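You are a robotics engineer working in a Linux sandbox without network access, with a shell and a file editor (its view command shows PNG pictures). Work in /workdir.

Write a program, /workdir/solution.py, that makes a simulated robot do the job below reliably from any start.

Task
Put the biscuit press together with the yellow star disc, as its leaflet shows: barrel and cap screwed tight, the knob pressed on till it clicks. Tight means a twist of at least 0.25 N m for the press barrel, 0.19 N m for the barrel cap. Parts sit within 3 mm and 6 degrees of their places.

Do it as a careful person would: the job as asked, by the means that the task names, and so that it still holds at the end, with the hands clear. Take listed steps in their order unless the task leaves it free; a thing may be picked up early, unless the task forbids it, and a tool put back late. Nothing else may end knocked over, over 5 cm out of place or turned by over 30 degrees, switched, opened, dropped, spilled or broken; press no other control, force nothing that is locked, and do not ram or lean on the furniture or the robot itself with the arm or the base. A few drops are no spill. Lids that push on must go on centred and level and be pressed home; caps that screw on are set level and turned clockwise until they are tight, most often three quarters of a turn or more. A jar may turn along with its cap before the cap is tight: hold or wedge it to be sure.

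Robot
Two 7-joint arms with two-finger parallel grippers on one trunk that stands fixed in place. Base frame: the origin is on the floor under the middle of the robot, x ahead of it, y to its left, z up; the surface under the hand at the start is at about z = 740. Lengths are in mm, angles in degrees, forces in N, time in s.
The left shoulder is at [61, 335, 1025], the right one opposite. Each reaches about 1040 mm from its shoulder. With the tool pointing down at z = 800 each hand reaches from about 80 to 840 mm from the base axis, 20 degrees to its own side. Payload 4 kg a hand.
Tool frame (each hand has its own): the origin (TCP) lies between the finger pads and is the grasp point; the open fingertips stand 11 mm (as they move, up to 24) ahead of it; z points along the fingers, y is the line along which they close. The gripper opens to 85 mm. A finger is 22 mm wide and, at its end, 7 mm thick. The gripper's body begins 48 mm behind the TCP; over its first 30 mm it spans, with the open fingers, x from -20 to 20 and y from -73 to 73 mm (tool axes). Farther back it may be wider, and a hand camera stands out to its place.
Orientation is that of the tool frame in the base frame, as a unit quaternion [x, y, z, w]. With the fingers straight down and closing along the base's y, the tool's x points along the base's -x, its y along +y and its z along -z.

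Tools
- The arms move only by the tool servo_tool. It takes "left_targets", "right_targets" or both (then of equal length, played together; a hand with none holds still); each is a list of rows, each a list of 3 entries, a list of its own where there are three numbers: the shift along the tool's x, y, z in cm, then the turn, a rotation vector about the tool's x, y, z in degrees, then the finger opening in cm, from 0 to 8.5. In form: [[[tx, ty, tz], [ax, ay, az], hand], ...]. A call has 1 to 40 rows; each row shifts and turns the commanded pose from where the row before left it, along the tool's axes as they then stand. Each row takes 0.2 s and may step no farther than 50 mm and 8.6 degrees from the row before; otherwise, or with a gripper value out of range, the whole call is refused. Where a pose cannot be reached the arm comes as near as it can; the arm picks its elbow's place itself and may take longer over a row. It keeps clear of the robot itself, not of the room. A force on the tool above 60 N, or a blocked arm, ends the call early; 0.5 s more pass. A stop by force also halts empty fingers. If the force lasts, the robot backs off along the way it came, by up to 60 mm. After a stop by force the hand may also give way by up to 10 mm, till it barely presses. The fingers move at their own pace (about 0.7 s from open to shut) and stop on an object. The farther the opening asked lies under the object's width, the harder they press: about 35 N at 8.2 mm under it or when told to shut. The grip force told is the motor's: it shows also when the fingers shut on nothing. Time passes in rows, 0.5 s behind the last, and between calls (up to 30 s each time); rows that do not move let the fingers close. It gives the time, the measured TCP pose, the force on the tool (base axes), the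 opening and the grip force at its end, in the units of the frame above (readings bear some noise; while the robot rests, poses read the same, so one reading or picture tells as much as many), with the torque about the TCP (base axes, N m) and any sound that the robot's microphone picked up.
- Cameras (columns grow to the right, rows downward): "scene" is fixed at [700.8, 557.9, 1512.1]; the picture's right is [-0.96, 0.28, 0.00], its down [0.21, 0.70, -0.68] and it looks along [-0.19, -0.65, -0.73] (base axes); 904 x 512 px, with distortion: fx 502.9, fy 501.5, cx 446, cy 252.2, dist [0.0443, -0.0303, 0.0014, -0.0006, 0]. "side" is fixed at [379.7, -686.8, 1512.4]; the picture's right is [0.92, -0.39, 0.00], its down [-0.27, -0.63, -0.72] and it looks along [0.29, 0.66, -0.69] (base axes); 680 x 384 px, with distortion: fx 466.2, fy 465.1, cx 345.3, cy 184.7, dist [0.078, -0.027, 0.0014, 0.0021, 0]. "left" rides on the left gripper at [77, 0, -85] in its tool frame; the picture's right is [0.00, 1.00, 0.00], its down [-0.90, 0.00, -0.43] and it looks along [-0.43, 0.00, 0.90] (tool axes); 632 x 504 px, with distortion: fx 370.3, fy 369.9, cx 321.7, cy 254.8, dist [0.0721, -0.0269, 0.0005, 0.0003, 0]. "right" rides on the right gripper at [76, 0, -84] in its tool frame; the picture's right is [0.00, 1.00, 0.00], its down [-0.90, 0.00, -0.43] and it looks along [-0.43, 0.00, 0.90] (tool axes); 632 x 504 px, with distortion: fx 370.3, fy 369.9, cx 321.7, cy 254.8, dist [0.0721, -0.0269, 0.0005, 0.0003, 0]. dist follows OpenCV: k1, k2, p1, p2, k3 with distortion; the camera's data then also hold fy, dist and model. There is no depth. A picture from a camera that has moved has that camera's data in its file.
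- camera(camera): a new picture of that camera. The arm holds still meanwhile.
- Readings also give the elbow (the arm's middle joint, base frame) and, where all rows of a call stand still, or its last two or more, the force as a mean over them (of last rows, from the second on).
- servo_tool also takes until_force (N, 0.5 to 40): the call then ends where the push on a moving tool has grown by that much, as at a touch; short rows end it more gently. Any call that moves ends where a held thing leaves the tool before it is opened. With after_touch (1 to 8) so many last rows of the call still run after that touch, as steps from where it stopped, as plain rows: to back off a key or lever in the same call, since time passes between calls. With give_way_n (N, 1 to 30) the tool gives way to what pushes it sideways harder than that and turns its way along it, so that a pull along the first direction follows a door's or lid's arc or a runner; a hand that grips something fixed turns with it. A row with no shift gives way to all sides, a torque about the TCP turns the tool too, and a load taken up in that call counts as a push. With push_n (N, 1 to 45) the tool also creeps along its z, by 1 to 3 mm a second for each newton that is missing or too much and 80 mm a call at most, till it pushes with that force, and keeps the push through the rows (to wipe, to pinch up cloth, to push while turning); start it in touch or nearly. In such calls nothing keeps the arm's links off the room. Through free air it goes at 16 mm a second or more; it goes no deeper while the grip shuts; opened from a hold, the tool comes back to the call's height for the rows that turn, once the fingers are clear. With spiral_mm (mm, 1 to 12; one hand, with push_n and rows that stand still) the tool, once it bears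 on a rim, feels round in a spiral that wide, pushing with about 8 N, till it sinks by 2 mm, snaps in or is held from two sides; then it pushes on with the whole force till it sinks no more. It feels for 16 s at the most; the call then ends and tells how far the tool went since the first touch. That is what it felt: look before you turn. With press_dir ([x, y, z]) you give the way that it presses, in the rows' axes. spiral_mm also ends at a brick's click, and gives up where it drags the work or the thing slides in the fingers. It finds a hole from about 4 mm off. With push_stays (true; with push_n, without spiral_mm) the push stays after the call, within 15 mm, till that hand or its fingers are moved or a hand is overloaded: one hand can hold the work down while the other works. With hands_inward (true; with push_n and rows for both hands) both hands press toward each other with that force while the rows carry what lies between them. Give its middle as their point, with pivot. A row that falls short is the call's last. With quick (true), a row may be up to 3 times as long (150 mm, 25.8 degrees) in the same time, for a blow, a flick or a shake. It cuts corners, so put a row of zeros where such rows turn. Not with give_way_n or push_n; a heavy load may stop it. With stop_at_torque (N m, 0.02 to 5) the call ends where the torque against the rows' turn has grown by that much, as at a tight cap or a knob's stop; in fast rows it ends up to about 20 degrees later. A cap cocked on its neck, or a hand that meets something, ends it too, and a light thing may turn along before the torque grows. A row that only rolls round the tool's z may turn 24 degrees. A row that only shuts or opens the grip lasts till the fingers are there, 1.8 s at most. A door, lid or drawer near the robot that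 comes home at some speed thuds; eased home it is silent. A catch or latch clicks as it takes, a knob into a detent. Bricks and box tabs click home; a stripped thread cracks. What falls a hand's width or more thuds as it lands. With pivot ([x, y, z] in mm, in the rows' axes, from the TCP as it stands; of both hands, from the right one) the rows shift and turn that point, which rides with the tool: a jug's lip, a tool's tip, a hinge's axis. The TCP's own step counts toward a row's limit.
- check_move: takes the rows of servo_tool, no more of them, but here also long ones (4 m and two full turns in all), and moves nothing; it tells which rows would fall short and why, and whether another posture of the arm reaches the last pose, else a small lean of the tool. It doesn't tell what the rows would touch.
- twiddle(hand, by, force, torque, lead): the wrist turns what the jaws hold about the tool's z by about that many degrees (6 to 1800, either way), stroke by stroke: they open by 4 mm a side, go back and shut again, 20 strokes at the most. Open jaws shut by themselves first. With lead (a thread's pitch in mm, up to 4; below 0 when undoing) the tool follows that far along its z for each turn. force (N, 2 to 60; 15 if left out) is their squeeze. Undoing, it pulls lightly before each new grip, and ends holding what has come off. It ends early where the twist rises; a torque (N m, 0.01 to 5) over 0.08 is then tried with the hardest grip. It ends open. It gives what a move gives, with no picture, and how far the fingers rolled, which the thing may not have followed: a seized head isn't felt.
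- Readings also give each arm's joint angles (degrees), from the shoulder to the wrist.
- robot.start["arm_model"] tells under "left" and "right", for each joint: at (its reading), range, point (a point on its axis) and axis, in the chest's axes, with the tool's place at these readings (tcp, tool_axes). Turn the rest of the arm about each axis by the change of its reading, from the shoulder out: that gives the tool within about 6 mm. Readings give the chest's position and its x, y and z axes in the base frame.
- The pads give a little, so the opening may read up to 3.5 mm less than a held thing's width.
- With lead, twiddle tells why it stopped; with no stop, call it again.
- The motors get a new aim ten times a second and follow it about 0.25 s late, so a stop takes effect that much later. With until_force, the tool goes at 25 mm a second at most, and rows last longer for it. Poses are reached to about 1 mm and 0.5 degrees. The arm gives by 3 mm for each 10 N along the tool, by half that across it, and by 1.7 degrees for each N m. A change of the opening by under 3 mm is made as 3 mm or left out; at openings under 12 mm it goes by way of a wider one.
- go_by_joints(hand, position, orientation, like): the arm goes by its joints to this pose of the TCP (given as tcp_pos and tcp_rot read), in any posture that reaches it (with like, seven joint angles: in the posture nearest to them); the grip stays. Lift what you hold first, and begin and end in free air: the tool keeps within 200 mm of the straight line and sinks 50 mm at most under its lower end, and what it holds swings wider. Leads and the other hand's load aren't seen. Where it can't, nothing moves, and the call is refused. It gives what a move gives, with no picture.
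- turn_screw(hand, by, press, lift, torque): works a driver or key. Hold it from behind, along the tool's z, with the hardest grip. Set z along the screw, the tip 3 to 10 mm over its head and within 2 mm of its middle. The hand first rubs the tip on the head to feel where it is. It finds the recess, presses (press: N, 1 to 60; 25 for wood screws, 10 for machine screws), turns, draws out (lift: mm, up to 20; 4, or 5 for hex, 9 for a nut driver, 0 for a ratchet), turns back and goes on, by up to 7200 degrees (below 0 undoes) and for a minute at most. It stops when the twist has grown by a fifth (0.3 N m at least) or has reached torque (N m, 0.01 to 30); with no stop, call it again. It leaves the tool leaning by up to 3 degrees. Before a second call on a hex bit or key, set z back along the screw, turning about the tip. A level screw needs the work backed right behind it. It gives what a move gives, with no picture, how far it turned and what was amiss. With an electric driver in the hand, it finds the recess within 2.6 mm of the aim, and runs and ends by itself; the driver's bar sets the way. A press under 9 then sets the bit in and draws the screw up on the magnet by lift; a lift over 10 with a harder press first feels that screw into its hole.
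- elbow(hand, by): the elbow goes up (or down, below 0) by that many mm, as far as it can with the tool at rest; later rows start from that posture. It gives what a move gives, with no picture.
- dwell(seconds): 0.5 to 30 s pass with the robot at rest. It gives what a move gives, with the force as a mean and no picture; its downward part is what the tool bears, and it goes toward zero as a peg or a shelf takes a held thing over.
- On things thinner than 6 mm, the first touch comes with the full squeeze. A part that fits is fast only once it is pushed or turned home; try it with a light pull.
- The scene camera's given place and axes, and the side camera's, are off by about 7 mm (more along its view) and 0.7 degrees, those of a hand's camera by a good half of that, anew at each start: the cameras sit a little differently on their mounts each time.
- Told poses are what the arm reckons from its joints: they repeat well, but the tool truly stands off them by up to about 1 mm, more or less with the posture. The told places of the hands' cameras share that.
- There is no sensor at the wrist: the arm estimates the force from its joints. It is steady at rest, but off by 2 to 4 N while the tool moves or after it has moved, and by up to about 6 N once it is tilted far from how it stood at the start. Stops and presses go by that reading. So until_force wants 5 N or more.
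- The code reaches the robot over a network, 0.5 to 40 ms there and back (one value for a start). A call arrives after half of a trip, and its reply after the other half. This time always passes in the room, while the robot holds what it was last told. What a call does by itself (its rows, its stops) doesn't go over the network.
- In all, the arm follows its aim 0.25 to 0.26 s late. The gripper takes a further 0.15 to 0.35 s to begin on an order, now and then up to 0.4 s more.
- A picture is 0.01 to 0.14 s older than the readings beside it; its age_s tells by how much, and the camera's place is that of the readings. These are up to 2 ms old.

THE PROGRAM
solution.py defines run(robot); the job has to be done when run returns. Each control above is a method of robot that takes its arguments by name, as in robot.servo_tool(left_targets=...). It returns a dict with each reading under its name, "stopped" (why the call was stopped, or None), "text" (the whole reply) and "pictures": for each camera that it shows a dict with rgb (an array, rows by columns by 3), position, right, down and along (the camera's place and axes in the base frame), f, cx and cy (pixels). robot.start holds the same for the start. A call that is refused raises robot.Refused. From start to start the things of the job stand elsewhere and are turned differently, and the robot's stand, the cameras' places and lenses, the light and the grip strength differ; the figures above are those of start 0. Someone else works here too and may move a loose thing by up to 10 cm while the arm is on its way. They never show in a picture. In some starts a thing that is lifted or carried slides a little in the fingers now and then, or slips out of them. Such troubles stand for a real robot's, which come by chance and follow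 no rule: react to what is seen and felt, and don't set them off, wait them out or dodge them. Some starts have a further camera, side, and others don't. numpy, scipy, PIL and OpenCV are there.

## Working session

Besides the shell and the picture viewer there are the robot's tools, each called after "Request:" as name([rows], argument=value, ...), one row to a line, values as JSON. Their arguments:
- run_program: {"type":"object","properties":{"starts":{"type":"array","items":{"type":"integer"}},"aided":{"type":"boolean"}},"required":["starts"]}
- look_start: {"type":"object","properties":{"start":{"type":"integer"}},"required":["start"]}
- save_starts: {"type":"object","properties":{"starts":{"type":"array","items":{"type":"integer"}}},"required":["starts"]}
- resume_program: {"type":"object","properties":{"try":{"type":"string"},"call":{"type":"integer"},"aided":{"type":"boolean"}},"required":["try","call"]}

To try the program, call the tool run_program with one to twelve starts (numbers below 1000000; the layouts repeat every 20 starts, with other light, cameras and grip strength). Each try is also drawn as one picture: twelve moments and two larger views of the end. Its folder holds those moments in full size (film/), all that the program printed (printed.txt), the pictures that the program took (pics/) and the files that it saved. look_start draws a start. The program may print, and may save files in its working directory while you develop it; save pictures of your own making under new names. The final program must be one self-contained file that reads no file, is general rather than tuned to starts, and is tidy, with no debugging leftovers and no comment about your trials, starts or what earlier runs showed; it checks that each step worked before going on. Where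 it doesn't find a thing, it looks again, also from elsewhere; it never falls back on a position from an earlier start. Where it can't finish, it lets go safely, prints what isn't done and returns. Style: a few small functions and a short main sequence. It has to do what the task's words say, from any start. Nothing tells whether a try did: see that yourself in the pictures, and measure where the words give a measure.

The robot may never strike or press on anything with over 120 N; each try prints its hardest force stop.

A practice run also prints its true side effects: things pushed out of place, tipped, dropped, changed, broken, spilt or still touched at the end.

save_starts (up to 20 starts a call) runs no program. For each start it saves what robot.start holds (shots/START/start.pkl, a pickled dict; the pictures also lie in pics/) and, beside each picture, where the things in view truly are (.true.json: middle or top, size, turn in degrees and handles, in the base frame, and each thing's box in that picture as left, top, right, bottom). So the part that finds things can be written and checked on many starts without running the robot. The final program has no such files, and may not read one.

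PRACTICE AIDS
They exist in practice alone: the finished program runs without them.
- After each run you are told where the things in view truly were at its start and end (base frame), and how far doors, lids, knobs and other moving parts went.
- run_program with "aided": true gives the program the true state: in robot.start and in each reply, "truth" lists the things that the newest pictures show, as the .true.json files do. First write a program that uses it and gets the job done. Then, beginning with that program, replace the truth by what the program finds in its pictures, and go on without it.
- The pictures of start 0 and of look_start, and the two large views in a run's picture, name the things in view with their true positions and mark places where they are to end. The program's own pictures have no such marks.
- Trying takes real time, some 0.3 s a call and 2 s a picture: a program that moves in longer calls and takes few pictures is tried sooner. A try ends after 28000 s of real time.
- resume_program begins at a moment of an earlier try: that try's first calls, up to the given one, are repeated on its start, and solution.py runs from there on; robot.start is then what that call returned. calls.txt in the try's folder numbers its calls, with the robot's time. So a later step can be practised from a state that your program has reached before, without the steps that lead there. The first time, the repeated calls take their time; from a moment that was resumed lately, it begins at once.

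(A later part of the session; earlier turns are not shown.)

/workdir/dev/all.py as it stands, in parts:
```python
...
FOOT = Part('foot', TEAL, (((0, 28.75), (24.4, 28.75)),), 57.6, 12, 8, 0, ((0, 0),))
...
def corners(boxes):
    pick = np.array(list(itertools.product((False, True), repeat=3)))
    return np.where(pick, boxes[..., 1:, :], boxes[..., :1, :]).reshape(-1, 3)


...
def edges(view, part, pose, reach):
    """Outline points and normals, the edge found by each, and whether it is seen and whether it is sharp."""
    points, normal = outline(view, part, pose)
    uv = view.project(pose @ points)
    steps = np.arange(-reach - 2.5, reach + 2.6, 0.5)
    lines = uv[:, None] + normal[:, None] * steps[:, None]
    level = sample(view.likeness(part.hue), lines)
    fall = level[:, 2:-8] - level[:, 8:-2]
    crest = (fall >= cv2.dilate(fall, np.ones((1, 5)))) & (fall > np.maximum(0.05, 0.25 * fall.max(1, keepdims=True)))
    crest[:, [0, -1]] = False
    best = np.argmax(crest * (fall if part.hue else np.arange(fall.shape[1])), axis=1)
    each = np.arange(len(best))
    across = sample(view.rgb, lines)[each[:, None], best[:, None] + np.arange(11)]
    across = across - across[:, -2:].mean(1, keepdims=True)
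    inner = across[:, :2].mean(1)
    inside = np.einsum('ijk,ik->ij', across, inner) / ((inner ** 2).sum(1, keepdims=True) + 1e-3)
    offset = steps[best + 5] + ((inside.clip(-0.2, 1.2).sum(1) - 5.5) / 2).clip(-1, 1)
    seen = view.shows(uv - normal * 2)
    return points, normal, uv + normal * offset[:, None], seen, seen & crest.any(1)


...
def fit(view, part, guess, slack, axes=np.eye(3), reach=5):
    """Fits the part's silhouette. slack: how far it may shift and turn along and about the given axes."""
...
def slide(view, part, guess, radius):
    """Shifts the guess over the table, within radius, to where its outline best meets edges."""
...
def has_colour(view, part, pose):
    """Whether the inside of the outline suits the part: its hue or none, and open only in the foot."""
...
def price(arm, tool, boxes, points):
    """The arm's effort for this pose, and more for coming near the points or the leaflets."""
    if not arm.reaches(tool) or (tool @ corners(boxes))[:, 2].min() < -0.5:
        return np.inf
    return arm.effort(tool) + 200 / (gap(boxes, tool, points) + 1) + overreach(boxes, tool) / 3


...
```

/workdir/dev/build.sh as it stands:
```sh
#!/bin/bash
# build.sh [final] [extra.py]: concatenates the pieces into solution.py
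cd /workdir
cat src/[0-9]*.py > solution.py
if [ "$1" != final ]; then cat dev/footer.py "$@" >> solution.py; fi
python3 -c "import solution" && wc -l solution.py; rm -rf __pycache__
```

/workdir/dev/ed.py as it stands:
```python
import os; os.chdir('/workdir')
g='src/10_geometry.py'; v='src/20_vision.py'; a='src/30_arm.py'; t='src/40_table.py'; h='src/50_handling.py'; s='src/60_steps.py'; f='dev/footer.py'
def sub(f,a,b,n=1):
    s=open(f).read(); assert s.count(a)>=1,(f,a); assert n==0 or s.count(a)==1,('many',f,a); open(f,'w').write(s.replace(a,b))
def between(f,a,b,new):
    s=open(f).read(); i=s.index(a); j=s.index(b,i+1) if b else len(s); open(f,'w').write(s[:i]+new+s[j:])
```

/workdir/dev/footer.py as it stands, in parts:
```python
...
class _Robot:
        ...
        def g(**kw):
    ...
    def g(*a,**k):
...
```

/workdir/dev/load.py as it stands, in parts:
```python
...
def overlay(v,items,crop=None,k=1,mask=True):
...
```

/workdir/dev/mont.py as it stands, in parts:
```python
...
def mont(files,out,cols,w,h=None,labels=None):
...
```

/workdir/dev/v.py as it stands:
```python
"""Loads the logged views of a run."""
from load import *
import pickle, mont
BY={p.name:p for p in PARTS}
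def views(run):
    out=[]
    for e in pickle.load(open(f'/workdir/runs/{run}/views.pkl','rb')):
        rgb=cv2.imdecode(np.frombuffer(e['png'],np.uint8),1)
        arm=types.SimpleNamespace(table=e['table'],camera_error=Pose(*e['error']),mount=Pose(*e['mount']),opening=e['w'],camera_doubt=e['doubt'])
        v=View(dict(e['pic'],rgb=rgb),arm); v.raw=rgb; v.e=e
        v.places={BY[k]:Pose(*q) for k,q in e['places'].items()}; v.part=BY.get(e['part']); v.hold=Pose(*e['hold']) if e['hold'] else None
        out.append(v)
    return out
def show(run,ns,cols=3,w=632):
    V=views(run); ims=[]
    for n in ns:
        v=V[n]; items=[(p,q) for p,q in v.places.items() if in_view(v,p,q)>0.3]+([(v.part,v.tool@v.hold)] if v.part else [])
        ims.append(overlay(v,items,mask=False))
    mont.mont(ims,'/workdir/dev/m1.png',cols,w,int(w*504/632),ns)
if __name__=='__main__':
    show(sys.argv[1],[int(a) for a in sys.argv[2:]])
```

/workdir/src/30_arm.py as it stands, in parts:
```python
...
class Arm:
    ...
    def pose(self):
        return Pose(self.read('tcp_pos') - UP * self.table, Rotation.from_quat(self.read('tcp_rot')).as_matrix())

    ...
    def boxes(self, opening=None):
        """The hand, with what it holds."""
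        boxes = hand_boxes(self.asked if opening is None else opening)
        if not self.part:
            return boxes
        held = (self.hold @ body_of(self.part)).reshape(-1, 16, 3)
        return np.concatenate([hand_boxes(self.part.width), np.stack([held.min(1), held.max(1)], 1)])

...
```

```bash
cd /workdir && grep -v '^ *[0-9.]* c[0-9]* *\. ' runs/015_start2/log.txt | cut -c1-220 | head -70; sed -n '/> place_foot/,/TROUBLE/p' runs/015_start2/log.txt | cut -c1-200 | head -30
```

```text
   0.0 c0  view 0 left
   0.0 c0  view 1 right
   0.0 c0  > survey 
  13.4 c4    view 2 right
  22.4 c8    view 3 left
  22.4 c8  = survey cap [ 648.2 -177.9    0. ] ax [0. 0. 1.]; knob [ 728.  -203.7    0. ] ax [0. 0. 1.]; yellow disc [ 579.6 -275.6   19. ] ax [0. 0. 1.]; foot [646.6 176.9  -0. ] ax [0. 0. 1.]; barrel [568.3 -73.7  23.3
  22.4 c8  > feel_table left
  33.9 c12  > feel_table right
  46.1 c17  > place_foot 
  46.1 c17    > pick foot
  53.4 c21      view 4 left
  53.4 c21      = see foot [651.  173.7  -0. ] score 1.00 share 1.00 err [ 1.  -4.3  0.2] true [650.0, 178.0, 752.0] tilt 0 yaw -165.0
  56.5 c24      view 5 left
  56.5 c24      = see foot [649.8 174.6  -0. ] score 0.97 share 1.00 err [-0.2 -3.4  0.2] true [650.0, 178.0, 752.0] tilt 0 yaw -165.0
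  60.5 c27    > set_down left
  63.1 c30      view 6 left
  71.2 c35  > calibrate left
  74.2 c37    view 7 left
  74.2 c37    = see foot [457.8  39.9  -0. ] score 0.99 share 1.00 err [-2.2 -2.1  0.2] true [460.0, 42.0, 752.0] tilt 0 yaw -175.0
  75.8 c39    view 8 left
  75.8 c39    = lose LOST foot [457.8  39.9  -0. ]
  75.8 c39    TROUBLE in see the foot is not seen where it was
  75.8 c39  > withdraw 
  79.0 c42  > survey 
  83.1 c45    view 9 left
  89.5 c49    view 10 right
  92.7 c52    view 11 right
  92.7 c52  = survey cap [ 649.2 -175.5    0. ] ax [0. 0. 1.]; knob [ 729.4 -201.6    0. ] ax [0. 0. 1.]; yellow disc [ 580.7 -273.4   19. ] ax [0. 0. 1.]; barrel [566.2 -63.9  23.3] ax [ 1.  -0.1  0. ]; plunger [776.7 -
  92.7 c52  > calibrate left
 100.0 c55    view 12 left
 100.0 c55    = see foot [457.9  39.8  -0. ] score 0.99 share 1.00 err [-2.1 -2.2  0.2] true [460.0, 42.0, 752.0] tilt 0 yaw -175.0
 101.5 c57    view 13 left
 101.5 c57    = lose LOST foot [457.9  39.8  -0. ]
 101.5 c57    TROUBLE in see the foot is not seen where it was
 101.5 c57  > withdraw 
 104.7 c60  > survey 
 108.9 c63    view 14 left
 115.3 c67    view 15 right
 118.4 c70    view 16 right
 118.4 c70  = survey cap [ 649.  -175.7    0. ] ax [0. 0. 1.]; knob [ 729.1 -201.7    0. ] ax [0. 0. 1.]; yellow disc [ 580.5 -273.5   19. ] ax [0. 0. 1.]; barrel [566.3 -64.1  23.3] ax [ 1.  -0.1  0. ]; plunger [776.7 -
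 118.4 c70  > calibrate left
 125.7 c73    view 17 left
 125.7 c73    = see foot [458.1  39.8  -0. ] score 1.00 share 1.00 err [-1.9 -2.2  0.2] true [460.0, 42.0, 752.0] tilt 0 yaw -175.0
 127.2 c75    view 18 left
 127.2 c75    = lose LOST foot [458.1  39.8  -0. ]
 127.2 c75    TROUBLE in see the foot is not seen where it was
 127.2 c75  > withdraw 
 130.4 c78  > survey 
 134.5 c81    view 19 left
 140.9 c85    view 20 right
 144.7 c88    view 21 right
 144.7 c88  = survey cap [ 649.1 -175.7    0. ] ax [0. 0. 1.]; knob [ 729.3 -201.8    0. ] ax [0. 0. 1.]; yellow disc [ 580.6 -273.4   19. ] ax [0. 0. 1.]; barrel [566.4 -64.1  23.3] ax [ 1.  -0.1  0. ]; plunger [776.7 -
 144.7 c88  > calibrate left
 152.7 c91    view 22 left
 152.7 c91    = see foot [458.   39.6  -0. ] score 1.00 share 1.00 err [-2.  -2.4  0.2] true [460.0, 42.0, 752.0] tilt 0 yaw -175.0
 154.3 c93    view 23 left
 154.3 c93    = see foot [457.9  41.3  -0. ] score 1.00 share 1.00 err [-2.1 -0.7  0.2] true [460.0, 42.0, 752.0] tilt 0 yaw -175.0
 157.7 c95    view 24 left
 157.7 c95    = see foot [460.8  37.4  -0. ] score 1.00 share 0.99 err [ 0.8 -4.6  0.2] true [460.0, 42.0, 752.0] tilt 0 yaw -175.0
 161.2 c97    view 25 left
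 161.2 c97    = see foot [463.9  41.6  -0. ] score 1.00 share 1.00 err [ 3.9 -0.4  0.2] true [460.0, 42.0, 752.0] tilt 0 yaw -175.0
 163.2 c99    view 26 left
 163.2 c99    = see foot [464.   43.2  -0. ] score 1.00 share 1.00 err [4.  1.2 0.2] true [460.0, 42.0, 752.0] tilt 0 yaw -175.0
 163.2 c99    = camera_error_from [-1.4  2.5  5.2] [-0.16, 0.17, 0.4] foot [461.   41.3   0. ] res 0.44
 163.2 c99  > calibrate right
 170.8 c102    view 27 right
 170.8 c102    = see foot [455.   36.5   0. ] score 1.00 share 1.00 err [-5.  -5.5  0.2] true [460.0, 42.0, 752.0] tilt 0 yaw -175.0
 172.4 c104    view 28 right
 172.4 c104    = see foot [456.7  37.9   0. ] score 1.00 share 1.00 err [-3.3 -4.1  0.2] true [460.0, 42.0, 752.0] tilt 0 yaw -175.0
 175.8 c106    view 29 right
  46.1 c17  > place_foot 
  46.1 c17    > pick foot
  50.1 c18      . R servo 14  [ 329.4 -409.9  270.7] yaw -120 lean 0.1 w 0.0 F [-0.8, 0.5, 0.8] J [-23  -1  -6 114   0  67  77] 
  53.4 c20      . L servo 13  [646.2 176.7  78.2] yaw 110 lean 0.2 w 84.0 F [0.8, 0.6, 0.6] J [  2  56 -28  66  26  64  39] 
  53.4 c21      view 4 left
  53.4 c21      = see foot [651.  173.7  -0. ] score 1.00 share 1.00 err [ 1.  -4.3  0.2] true [650.0, 178.0, 752.0] tilt 0 yaw -165.0
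  54.6 c22      . L servo 2  [651.3 173.8  52.9] yaw 110 lean 0.3 w 84.0 F [0.4, 1.9, -0.5] J [  2  59 -29  66  28  62  39] 
  56.5 c23      . L servo 7 {'until_force': 10} [651.  173.3  23.6] yaw 110 lean 0.2 w 84.0 F [0.2, -0.1, -1.0] J [  2  61 -28  67  28  59  38] 
  56.5 c24      view 5 left
  56.5 c24      = see foot [649.8 174.6  -0. ] score 0.97 share 1.00 err [-0.2 -3.4  0.2] true [650.0, 178.0, 752.0] tilt 0 yaw -165.0
  58.6 c25      . L servo 1  [651.1 173.5  24.1] yaw 110 lean 0.1 w 57.7 F [0.6, -0.5, -1.1] J [  2  61 -28  67  28  59  38] 
  59.4 c26      . L servo 1  [651.1 173.5  24.1] yaw 110 lean 0.1 w 57.7 F [0.5, -0.5, -1.3] J [  2  61 -28  67  28  59  38] 
  60.5 c27      . L servo 3  [651.2 173.5  49. ] yaw 110 lean 0.2 w 57.7 F [-0.9, 0.9, -2.9] J [  2  59 -28  66  28  61  38] 
  60.5 c27    > set_down left
  63.1 c29      . L servo 10  [460.2  39.1  49.7] yaw 100 lean 0.1 w 57.7 F [0.4, 0.3, -0.1] J [ 18  47 -30  95  30  46  19] 
  63.1 c30      view 6 left
  64.2 c31      . L servo 2  [460.4  38.4  41.1] yaw 100 lean 0.1 w 57.7 F [1.2, -0.2, 0.2] J [ 18  48 -29  95  30  46  19] 
  68.0 c32      . L servo 18 {'until_force': 6} [460.7  37.8  23.6] yaw 100 lean 0.1 w 57.7 F [0.4, 1.2, 0.9] J [ 19  50 -28  95  32  43  18] stopped in row 17 (left hand): force lies on the row's lin
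  69.2 c33      . L servo 1  [460.7  37.8  23.6] yaw 100 lean 0.2 w 81.9 F [0.5, 0.7, 0.4] J [ 19  50 -28  95  32  43  18] 
  69.9 c34      . L servo 1  [460.7  37.8  23.6] yaw 100 lean 0.2 w 81.9 F [0.6, 0.7, 0.4] J [ 19  50 -28  95  32  43  18] 
  71.2 c35      . L servo 4  [460.7  38.   68.6] yaw 100 lean 0.1 w 81.9 F [1.3, 0.5, 0.3] J [ 17  45 -31  94  29  49  20] 
  71.2 c35  > calibrate left
  74.2 c36    . L servo 12  [437.4  94.2 141.3] yaw 23 lean 0.2 w 84.7 F [0.0, 2.0, -0.6] J [ -2  41 -55 100  39  60  90] 
  74.2 c37    view 7 left
  74.2 c37    = see foot [457.8  39.9  -0. ] score 0.99 share 1.00 err [-2.2 -2.1  0.2] true [460.0, 42.0, 752.0] tilt 0 yaw -175.0
  75.8 c38    . L servo 4  [456.4  40.2  55. ] yaw 23 lean 0.2 w 84.7 F [2.2, -0.1, 0.3] J [  8  53 -48  95  47  55  83] 
  75.8 c39    view 8 left
  75.8 c39    = lose LOST foot [457.8  39.9  -0. ]
  75.8 c39    TROUBLE in see the foot is not seen where it was
```

```bash
cd /workdir/dev && cat > t5.py <<'E'
from v import *
V=views('015_start2'); ims=[]
for n in (8,13,23):
    v=V[n]; g=v.places[FOOT]
    st,p=slide(v,FOOT,g,22); print(n,st,p.p,g.p)
    s=fit(v,FOOT,p,[10,10,7,0,0,0],reach=8.5); print(s.pose.p,s.score,has_colour(v,FOOT,s.pose))
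    ims+= [overlay(v,[(FOOT,p)],30,3),overlay(v,[(FOOT,s.pose)],30,3)]
mont.mont(ims,'/workdir/dev/m1.png',2,500,450)
E
python3 t5.py
```

```text
8 0.8878865559573637 [455.89  41.35   0.  ] [457.82  39.92  -0.  ]
[457.36  41.41  -1.64] 0.5333333333333333 True
13 0.884708709790182 [455.93  41.23  -0.  ] [457.86  39.8   -0.  ]
[457.42  41.43  -1.91] 0.5128205128205128 True
23 0.8880528805437059 [456.09  41.06  -0.  ] [458.03  39.64  -0.  ]
[456.2   40.47   3.24] 1.0 True
```

View /workdir/dev/m1.png

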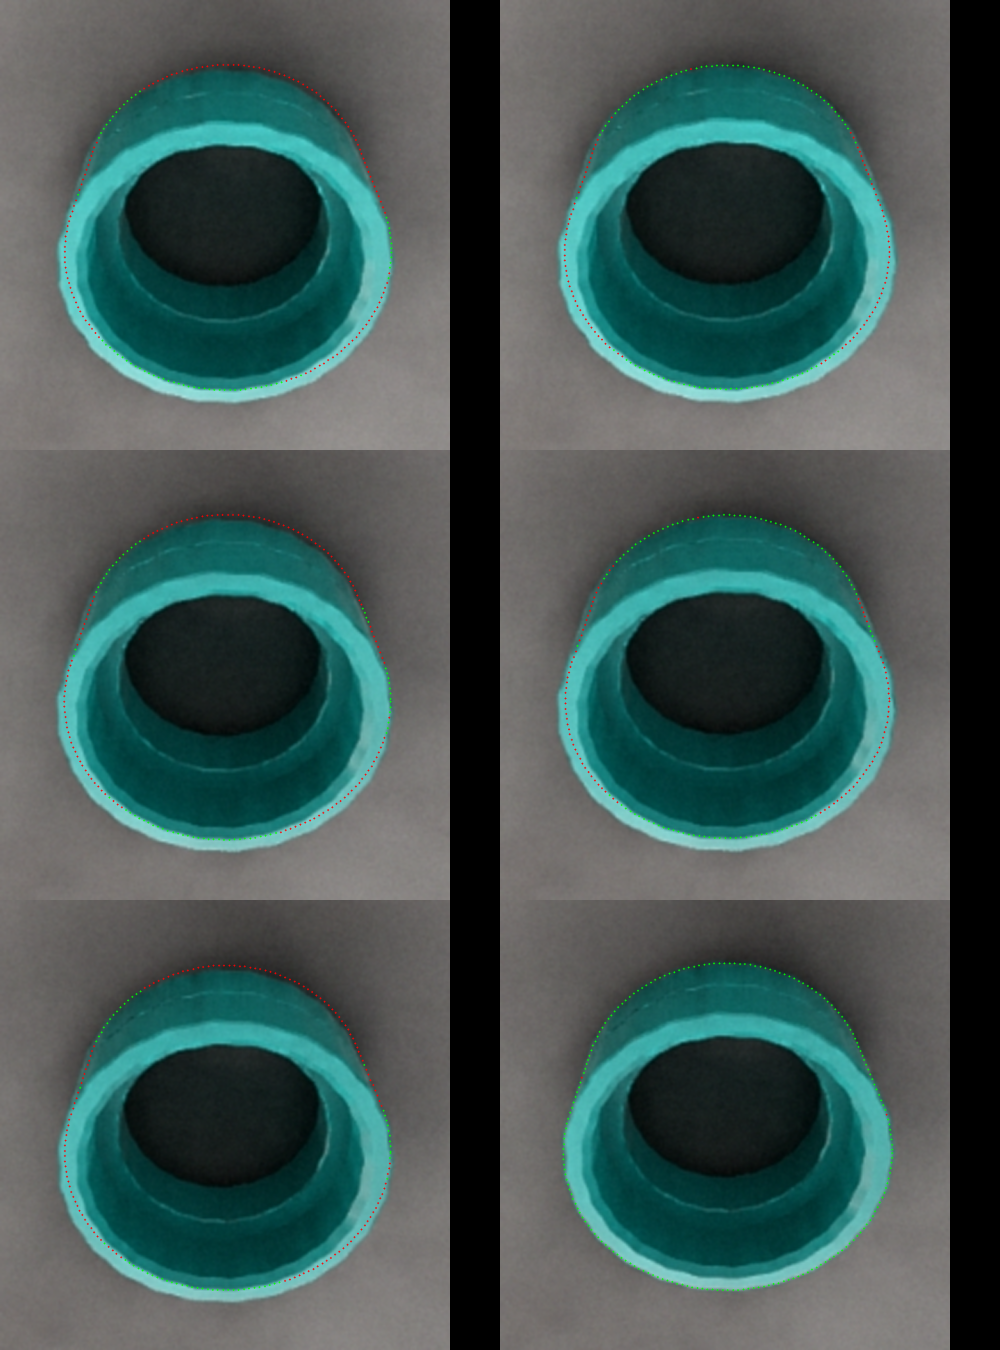

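```bash
cd /workdir && PYTHONPATH=dev python3 - <<'E'
from ed import *
sub(v,"best = np.argmax(crest * (fall if part.hue else np.arange(fall.shape[1])), axis=1)","best = np.argmax(crest * np.arange(fall.shape[1]), axis=1)")
sub(t,"(tool @ corners(boxes))[:, 2].min() < -0.5","(tool @ corners(boxes[:11]))[:, 2].min() < 0.5")
E
cd dev; python3 t5.py; python3 t3.py
```

```text
8 0.8878865559573637 [455.89  41.35   0.  ] [457.82  39.92  -0.  ]
[456.03  40.75   3.33] 0.995049504950495 True
13 0.884708709790182 [455.93  41.23  -0.  ] [457.86  39.8   -0.  ]
[456.13  40.68   3.11] 0.9950248756218906 True
23 0.8880528805437059 [456.09  41.06  -0.  ] [458.03  39.64  -0.  ]
[456.2   40.47   3.24] 0.9900497512437811 True
121.37641096115112
foot true [0.84 0.85 0.95 0.96 0.98 0.99 1.   1.   1.   1.   1.   1.   1.   1.   1.   1.   1.   1.   1.   1.   1.   1.   1.   1.   1.   1.   1.   1.  ] 
   false [0.   0.   0.   0.   0.   0.   0.   0.29]
yellow disc true [0.83 0.87 0.87 0.91 0.92 0.96 0.96 0.96 0.96 0.96 0.97 0.98 0.98 0.98 1.   1.   1.   1.   1.   1.   1.   1.  ] 
   false [0.68 0.69 0.74 0.78 0.9  0.91 0.94 0.98]
barrel true [0.   0.55 0.66 0.76 0.78 0.79 0.88 0.92 0.95 0.96 0.97 0.98 0.98 0.98 0.98 0.99 0.99 0.99 0.99 1.   1.   1.  ] 
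   false [0.53 0.54 0.55 0.55 0.56 0.59 0.61 0.62]
plunger true [0.6  0.78 0.84 0.86 0.87 0.88 0.91 0.92 0.92 0.92 0.94 0.94 0.94 0.95 0.96 0.97 0.99] 
   false [0.67 0.7  0.71 0.72 0.73 0.73 0.76 0.92]
cap true [0.   0.45 0.97 0.97 0.98 0.98 0.98 0.99 1.   1.   1.   1.   1.   1.   1.   1.   1.   1.   1.   1.   1.   1.   1.   1.   1.  ] 
   false [0.   0.   0.   0.   0.28 0.48 0.55 0.74]
knob true [0.64 0.93 0.98 0.98 1.   1.   1.   1.   1.   1.   1.   1.   1.   1.   1.   1.   1.   1.   1.   1.   1.   1.   1.   1.  ] 
   false [0.44 0.44 0.46 0.47 0.5  0.51 0.78 0.79]
```

```bash
cd /workdir && dev/build.sh
```

```text
1190 solution.py
```

Request:
run_program(starts=[5,2], aided=true)

```text
start 5: the program ran to its end; ended at 551 s after 366 calls; force stops 0; side effects: none; picture: runs/016_start5/film.png
truly, at the start (base frame, mm): biscuit press foot middle [638.0, -73.0, 752.0], turned -77.0 degrees; yellow star disc middle [694.0, -295.0, 761.0], turned 78.0 degrees; press plunger middle [778.0, 93.0, 813.0], turned -135.0 degrees; press barrel middle [494.0, -139.0, 763.0], turned -30.0 degrees; barrel cap middle [479.0, -22.0, 750.0], turned -105.0 degrees; plunger knob middle [733.0, -197.0, 754.0], turned -58.0 degrees; pressing block middle [580.0, 335.0, 752.0], turned 90.0 degrees; pink flower disc middle [618.0, -279.0, 761.0], turned 78.0 degrees; pressing block middle [670.0, 335.0, 752.0], turned 90.0 degrees; disc rest middle [694.0, -295.0, 749.0], turned 168.0 degrees
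truly, at the end (base frame, mm): biscuit press foot middle [378.0, 119.0, 752.0], turned -57.0 degrees; yellow star disc middle [377.0, 119.0, 754.0], turned 130.0 degrees; press plunger middle [377.0, 119.0, 830.0], turned 120.0 degrees; press barrel middle [378.0, 119.0, 814.0], turned 164.0 degrees; barrel cap middle [378.0, 119.0, 877.0], turned -94.0 degrees; plunger knob middle [733.0, -197.0, 754.0], turned -58.0 degrees; pressing block middle [580.0, 335.0, 752.0], turned 90.0 degrees; strainer plate middle [590.0, 440.0, 748.0], turned 90.0 degrees; pink flower disc middle [618.0, -279.0, 761.0], turned 78.0 degrees; pressing block middle [670.0, 335.0, 752.0], turned 90.0 degrees
Trying again: the foot is not seen where it was.
Trying again: the foot is not seen where it was.
Trying again: the foot is not seen where it was.
Trying again: the foot is not seen where it was.
Trying again: the foot is not seen where it was.
Trying again: the foot is not seen where it was.
Not finished: the foot is not seen where it was.
t=551 calls=366 views=73 cpu=29

start 2: the program ran to its end; ended at 1341 s after 658 calls; force stops 0; side effects: none; picture: runs/016_start2/film.png
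truly, at the start (base frame, mm): biscuit press foot middle [650.0, 178.0, 752.0], turned -165.0 degrees; yellow star disc middle [588.0, -277.0, 761.0], turned 92.0 degrees; press plunger middle [780.0, -49.0, 813.0], turned -141.0 degrees; press barrel middle [630.0, -71.0, 763.0], turned 177.0 degrees; barrel cap middle [656.0, -180.0, 750.0], turned -167.0 degrees; plunger knob middle [736.0, -206.0, 754.0], turned -171.0 degrees; pink flower disc middle [510.0, -280.0, 761.0], turned 92.0 degrees; disc rest middle [588.0, -277.0, 749.0], turned -178.0 degrees; green clover disc middle [666.0, -274.0, 761.0], turned 92.0 degrees; pressing block middle [580.0, 335.0, 752.0], turned 90.0 degrees; pressing block middle [670.0, 335.0, 752.0], turned 90.0 degrees; strainer plate middle [590.0, 440.0, 748.0], turned 90.0 degrees
truly, at the end (base frame, mm): biscuit press foot middle [463.0, 33.0, 752.0], turned -167.0 degrees; yellow star disc middle [463.0, 34.0, 754.0], turned 140.0 degrees; press plunger middle [463.0, 33.0, 830.0], turned -57.0 degrees; press barrel middle [463.0, 33.0, 814.0], turned 78.0 degrees; barrel cap middle [656.0, -180.0, 750.0], turned -167.0 degrees; plunger knob middle [736.0, -206.0, 754.0], turned -171.0 degrees; pressing block middle [580.0, 335.0, 752.0], turned 90.0 degrees; pressing block middle [670.0, 335.0, 752.0], turned 90.0 degrees; strainer plate middle [590.0, 440.0, 748.0], turned 90.0 degrees; thrust collar middle [755.0, 335.0, 744.0], turned 90.0 degrees; pressing plate middle [710.0, 440.0, 753.0], turned 90.0 degrees
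truly, parts that move: brown carton back top flap turns from 90 (shut) to 0 (open) degrees: 0 at the start, 0 to 0 on the way, 0 at the end
Trying again: the foot is not seen where it was.
Trying again: the plunger does not go in.
Trying again: the plunger does not go in.
Trying again: the right arm was stopped: stopped in row 4 (right hand): the force on the tool changed by as much as was asked; the commanded pose now lies on the row's line, as far along as the tool got.
Trying again: the plunger slipped out of the fingers.
Trying again: the plunger is nowhere to be seen.
Trying again: the plunger is nowhere to be seen.
, 15 + 0.4 * back * lying))
                 ~~~~~^^^^^^^^^^^^^^^^^^^^^^^^^^^^^^^^^^^^^^^^^^^^^^^^^^^^^^^^^^^^^^^^^^^^^^^^^^^^^^^^^^^^
  File "solution.py", line 338, in slide
    slope = sample(view.maps['slope', part.hue], uv) * view.shows(uv)[..., None]
            ~~~~~~^^^^^^^^^^^^^^^^^^^^^^^^^^^^^^^^^^
  File "solution.py", line 165, in sample
    return cv2.remap(image, uv[..., 0], uv[..., 1], cv2.INTER_LINEAR, borderMode=cv2.BORDER_REPLICATE)
           ~~~~~~~~~^^^^^^^^^^^^^^^^^^^^^^^^^^^^^^^^^^^^^^^^^^^^^^^^^^^^^^^^^^^^^^^^^^^^^^^^^^^^^^^^^^
cv2.error: OpenCV(4.12.0) /io/opencv/modules/imgproc/src/imgwarp.cpp:1703: error: (-215:Assertion failed) !_map1.empty() in function 'remap'


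t=1341 calls=658 views=112 cpu=130
```

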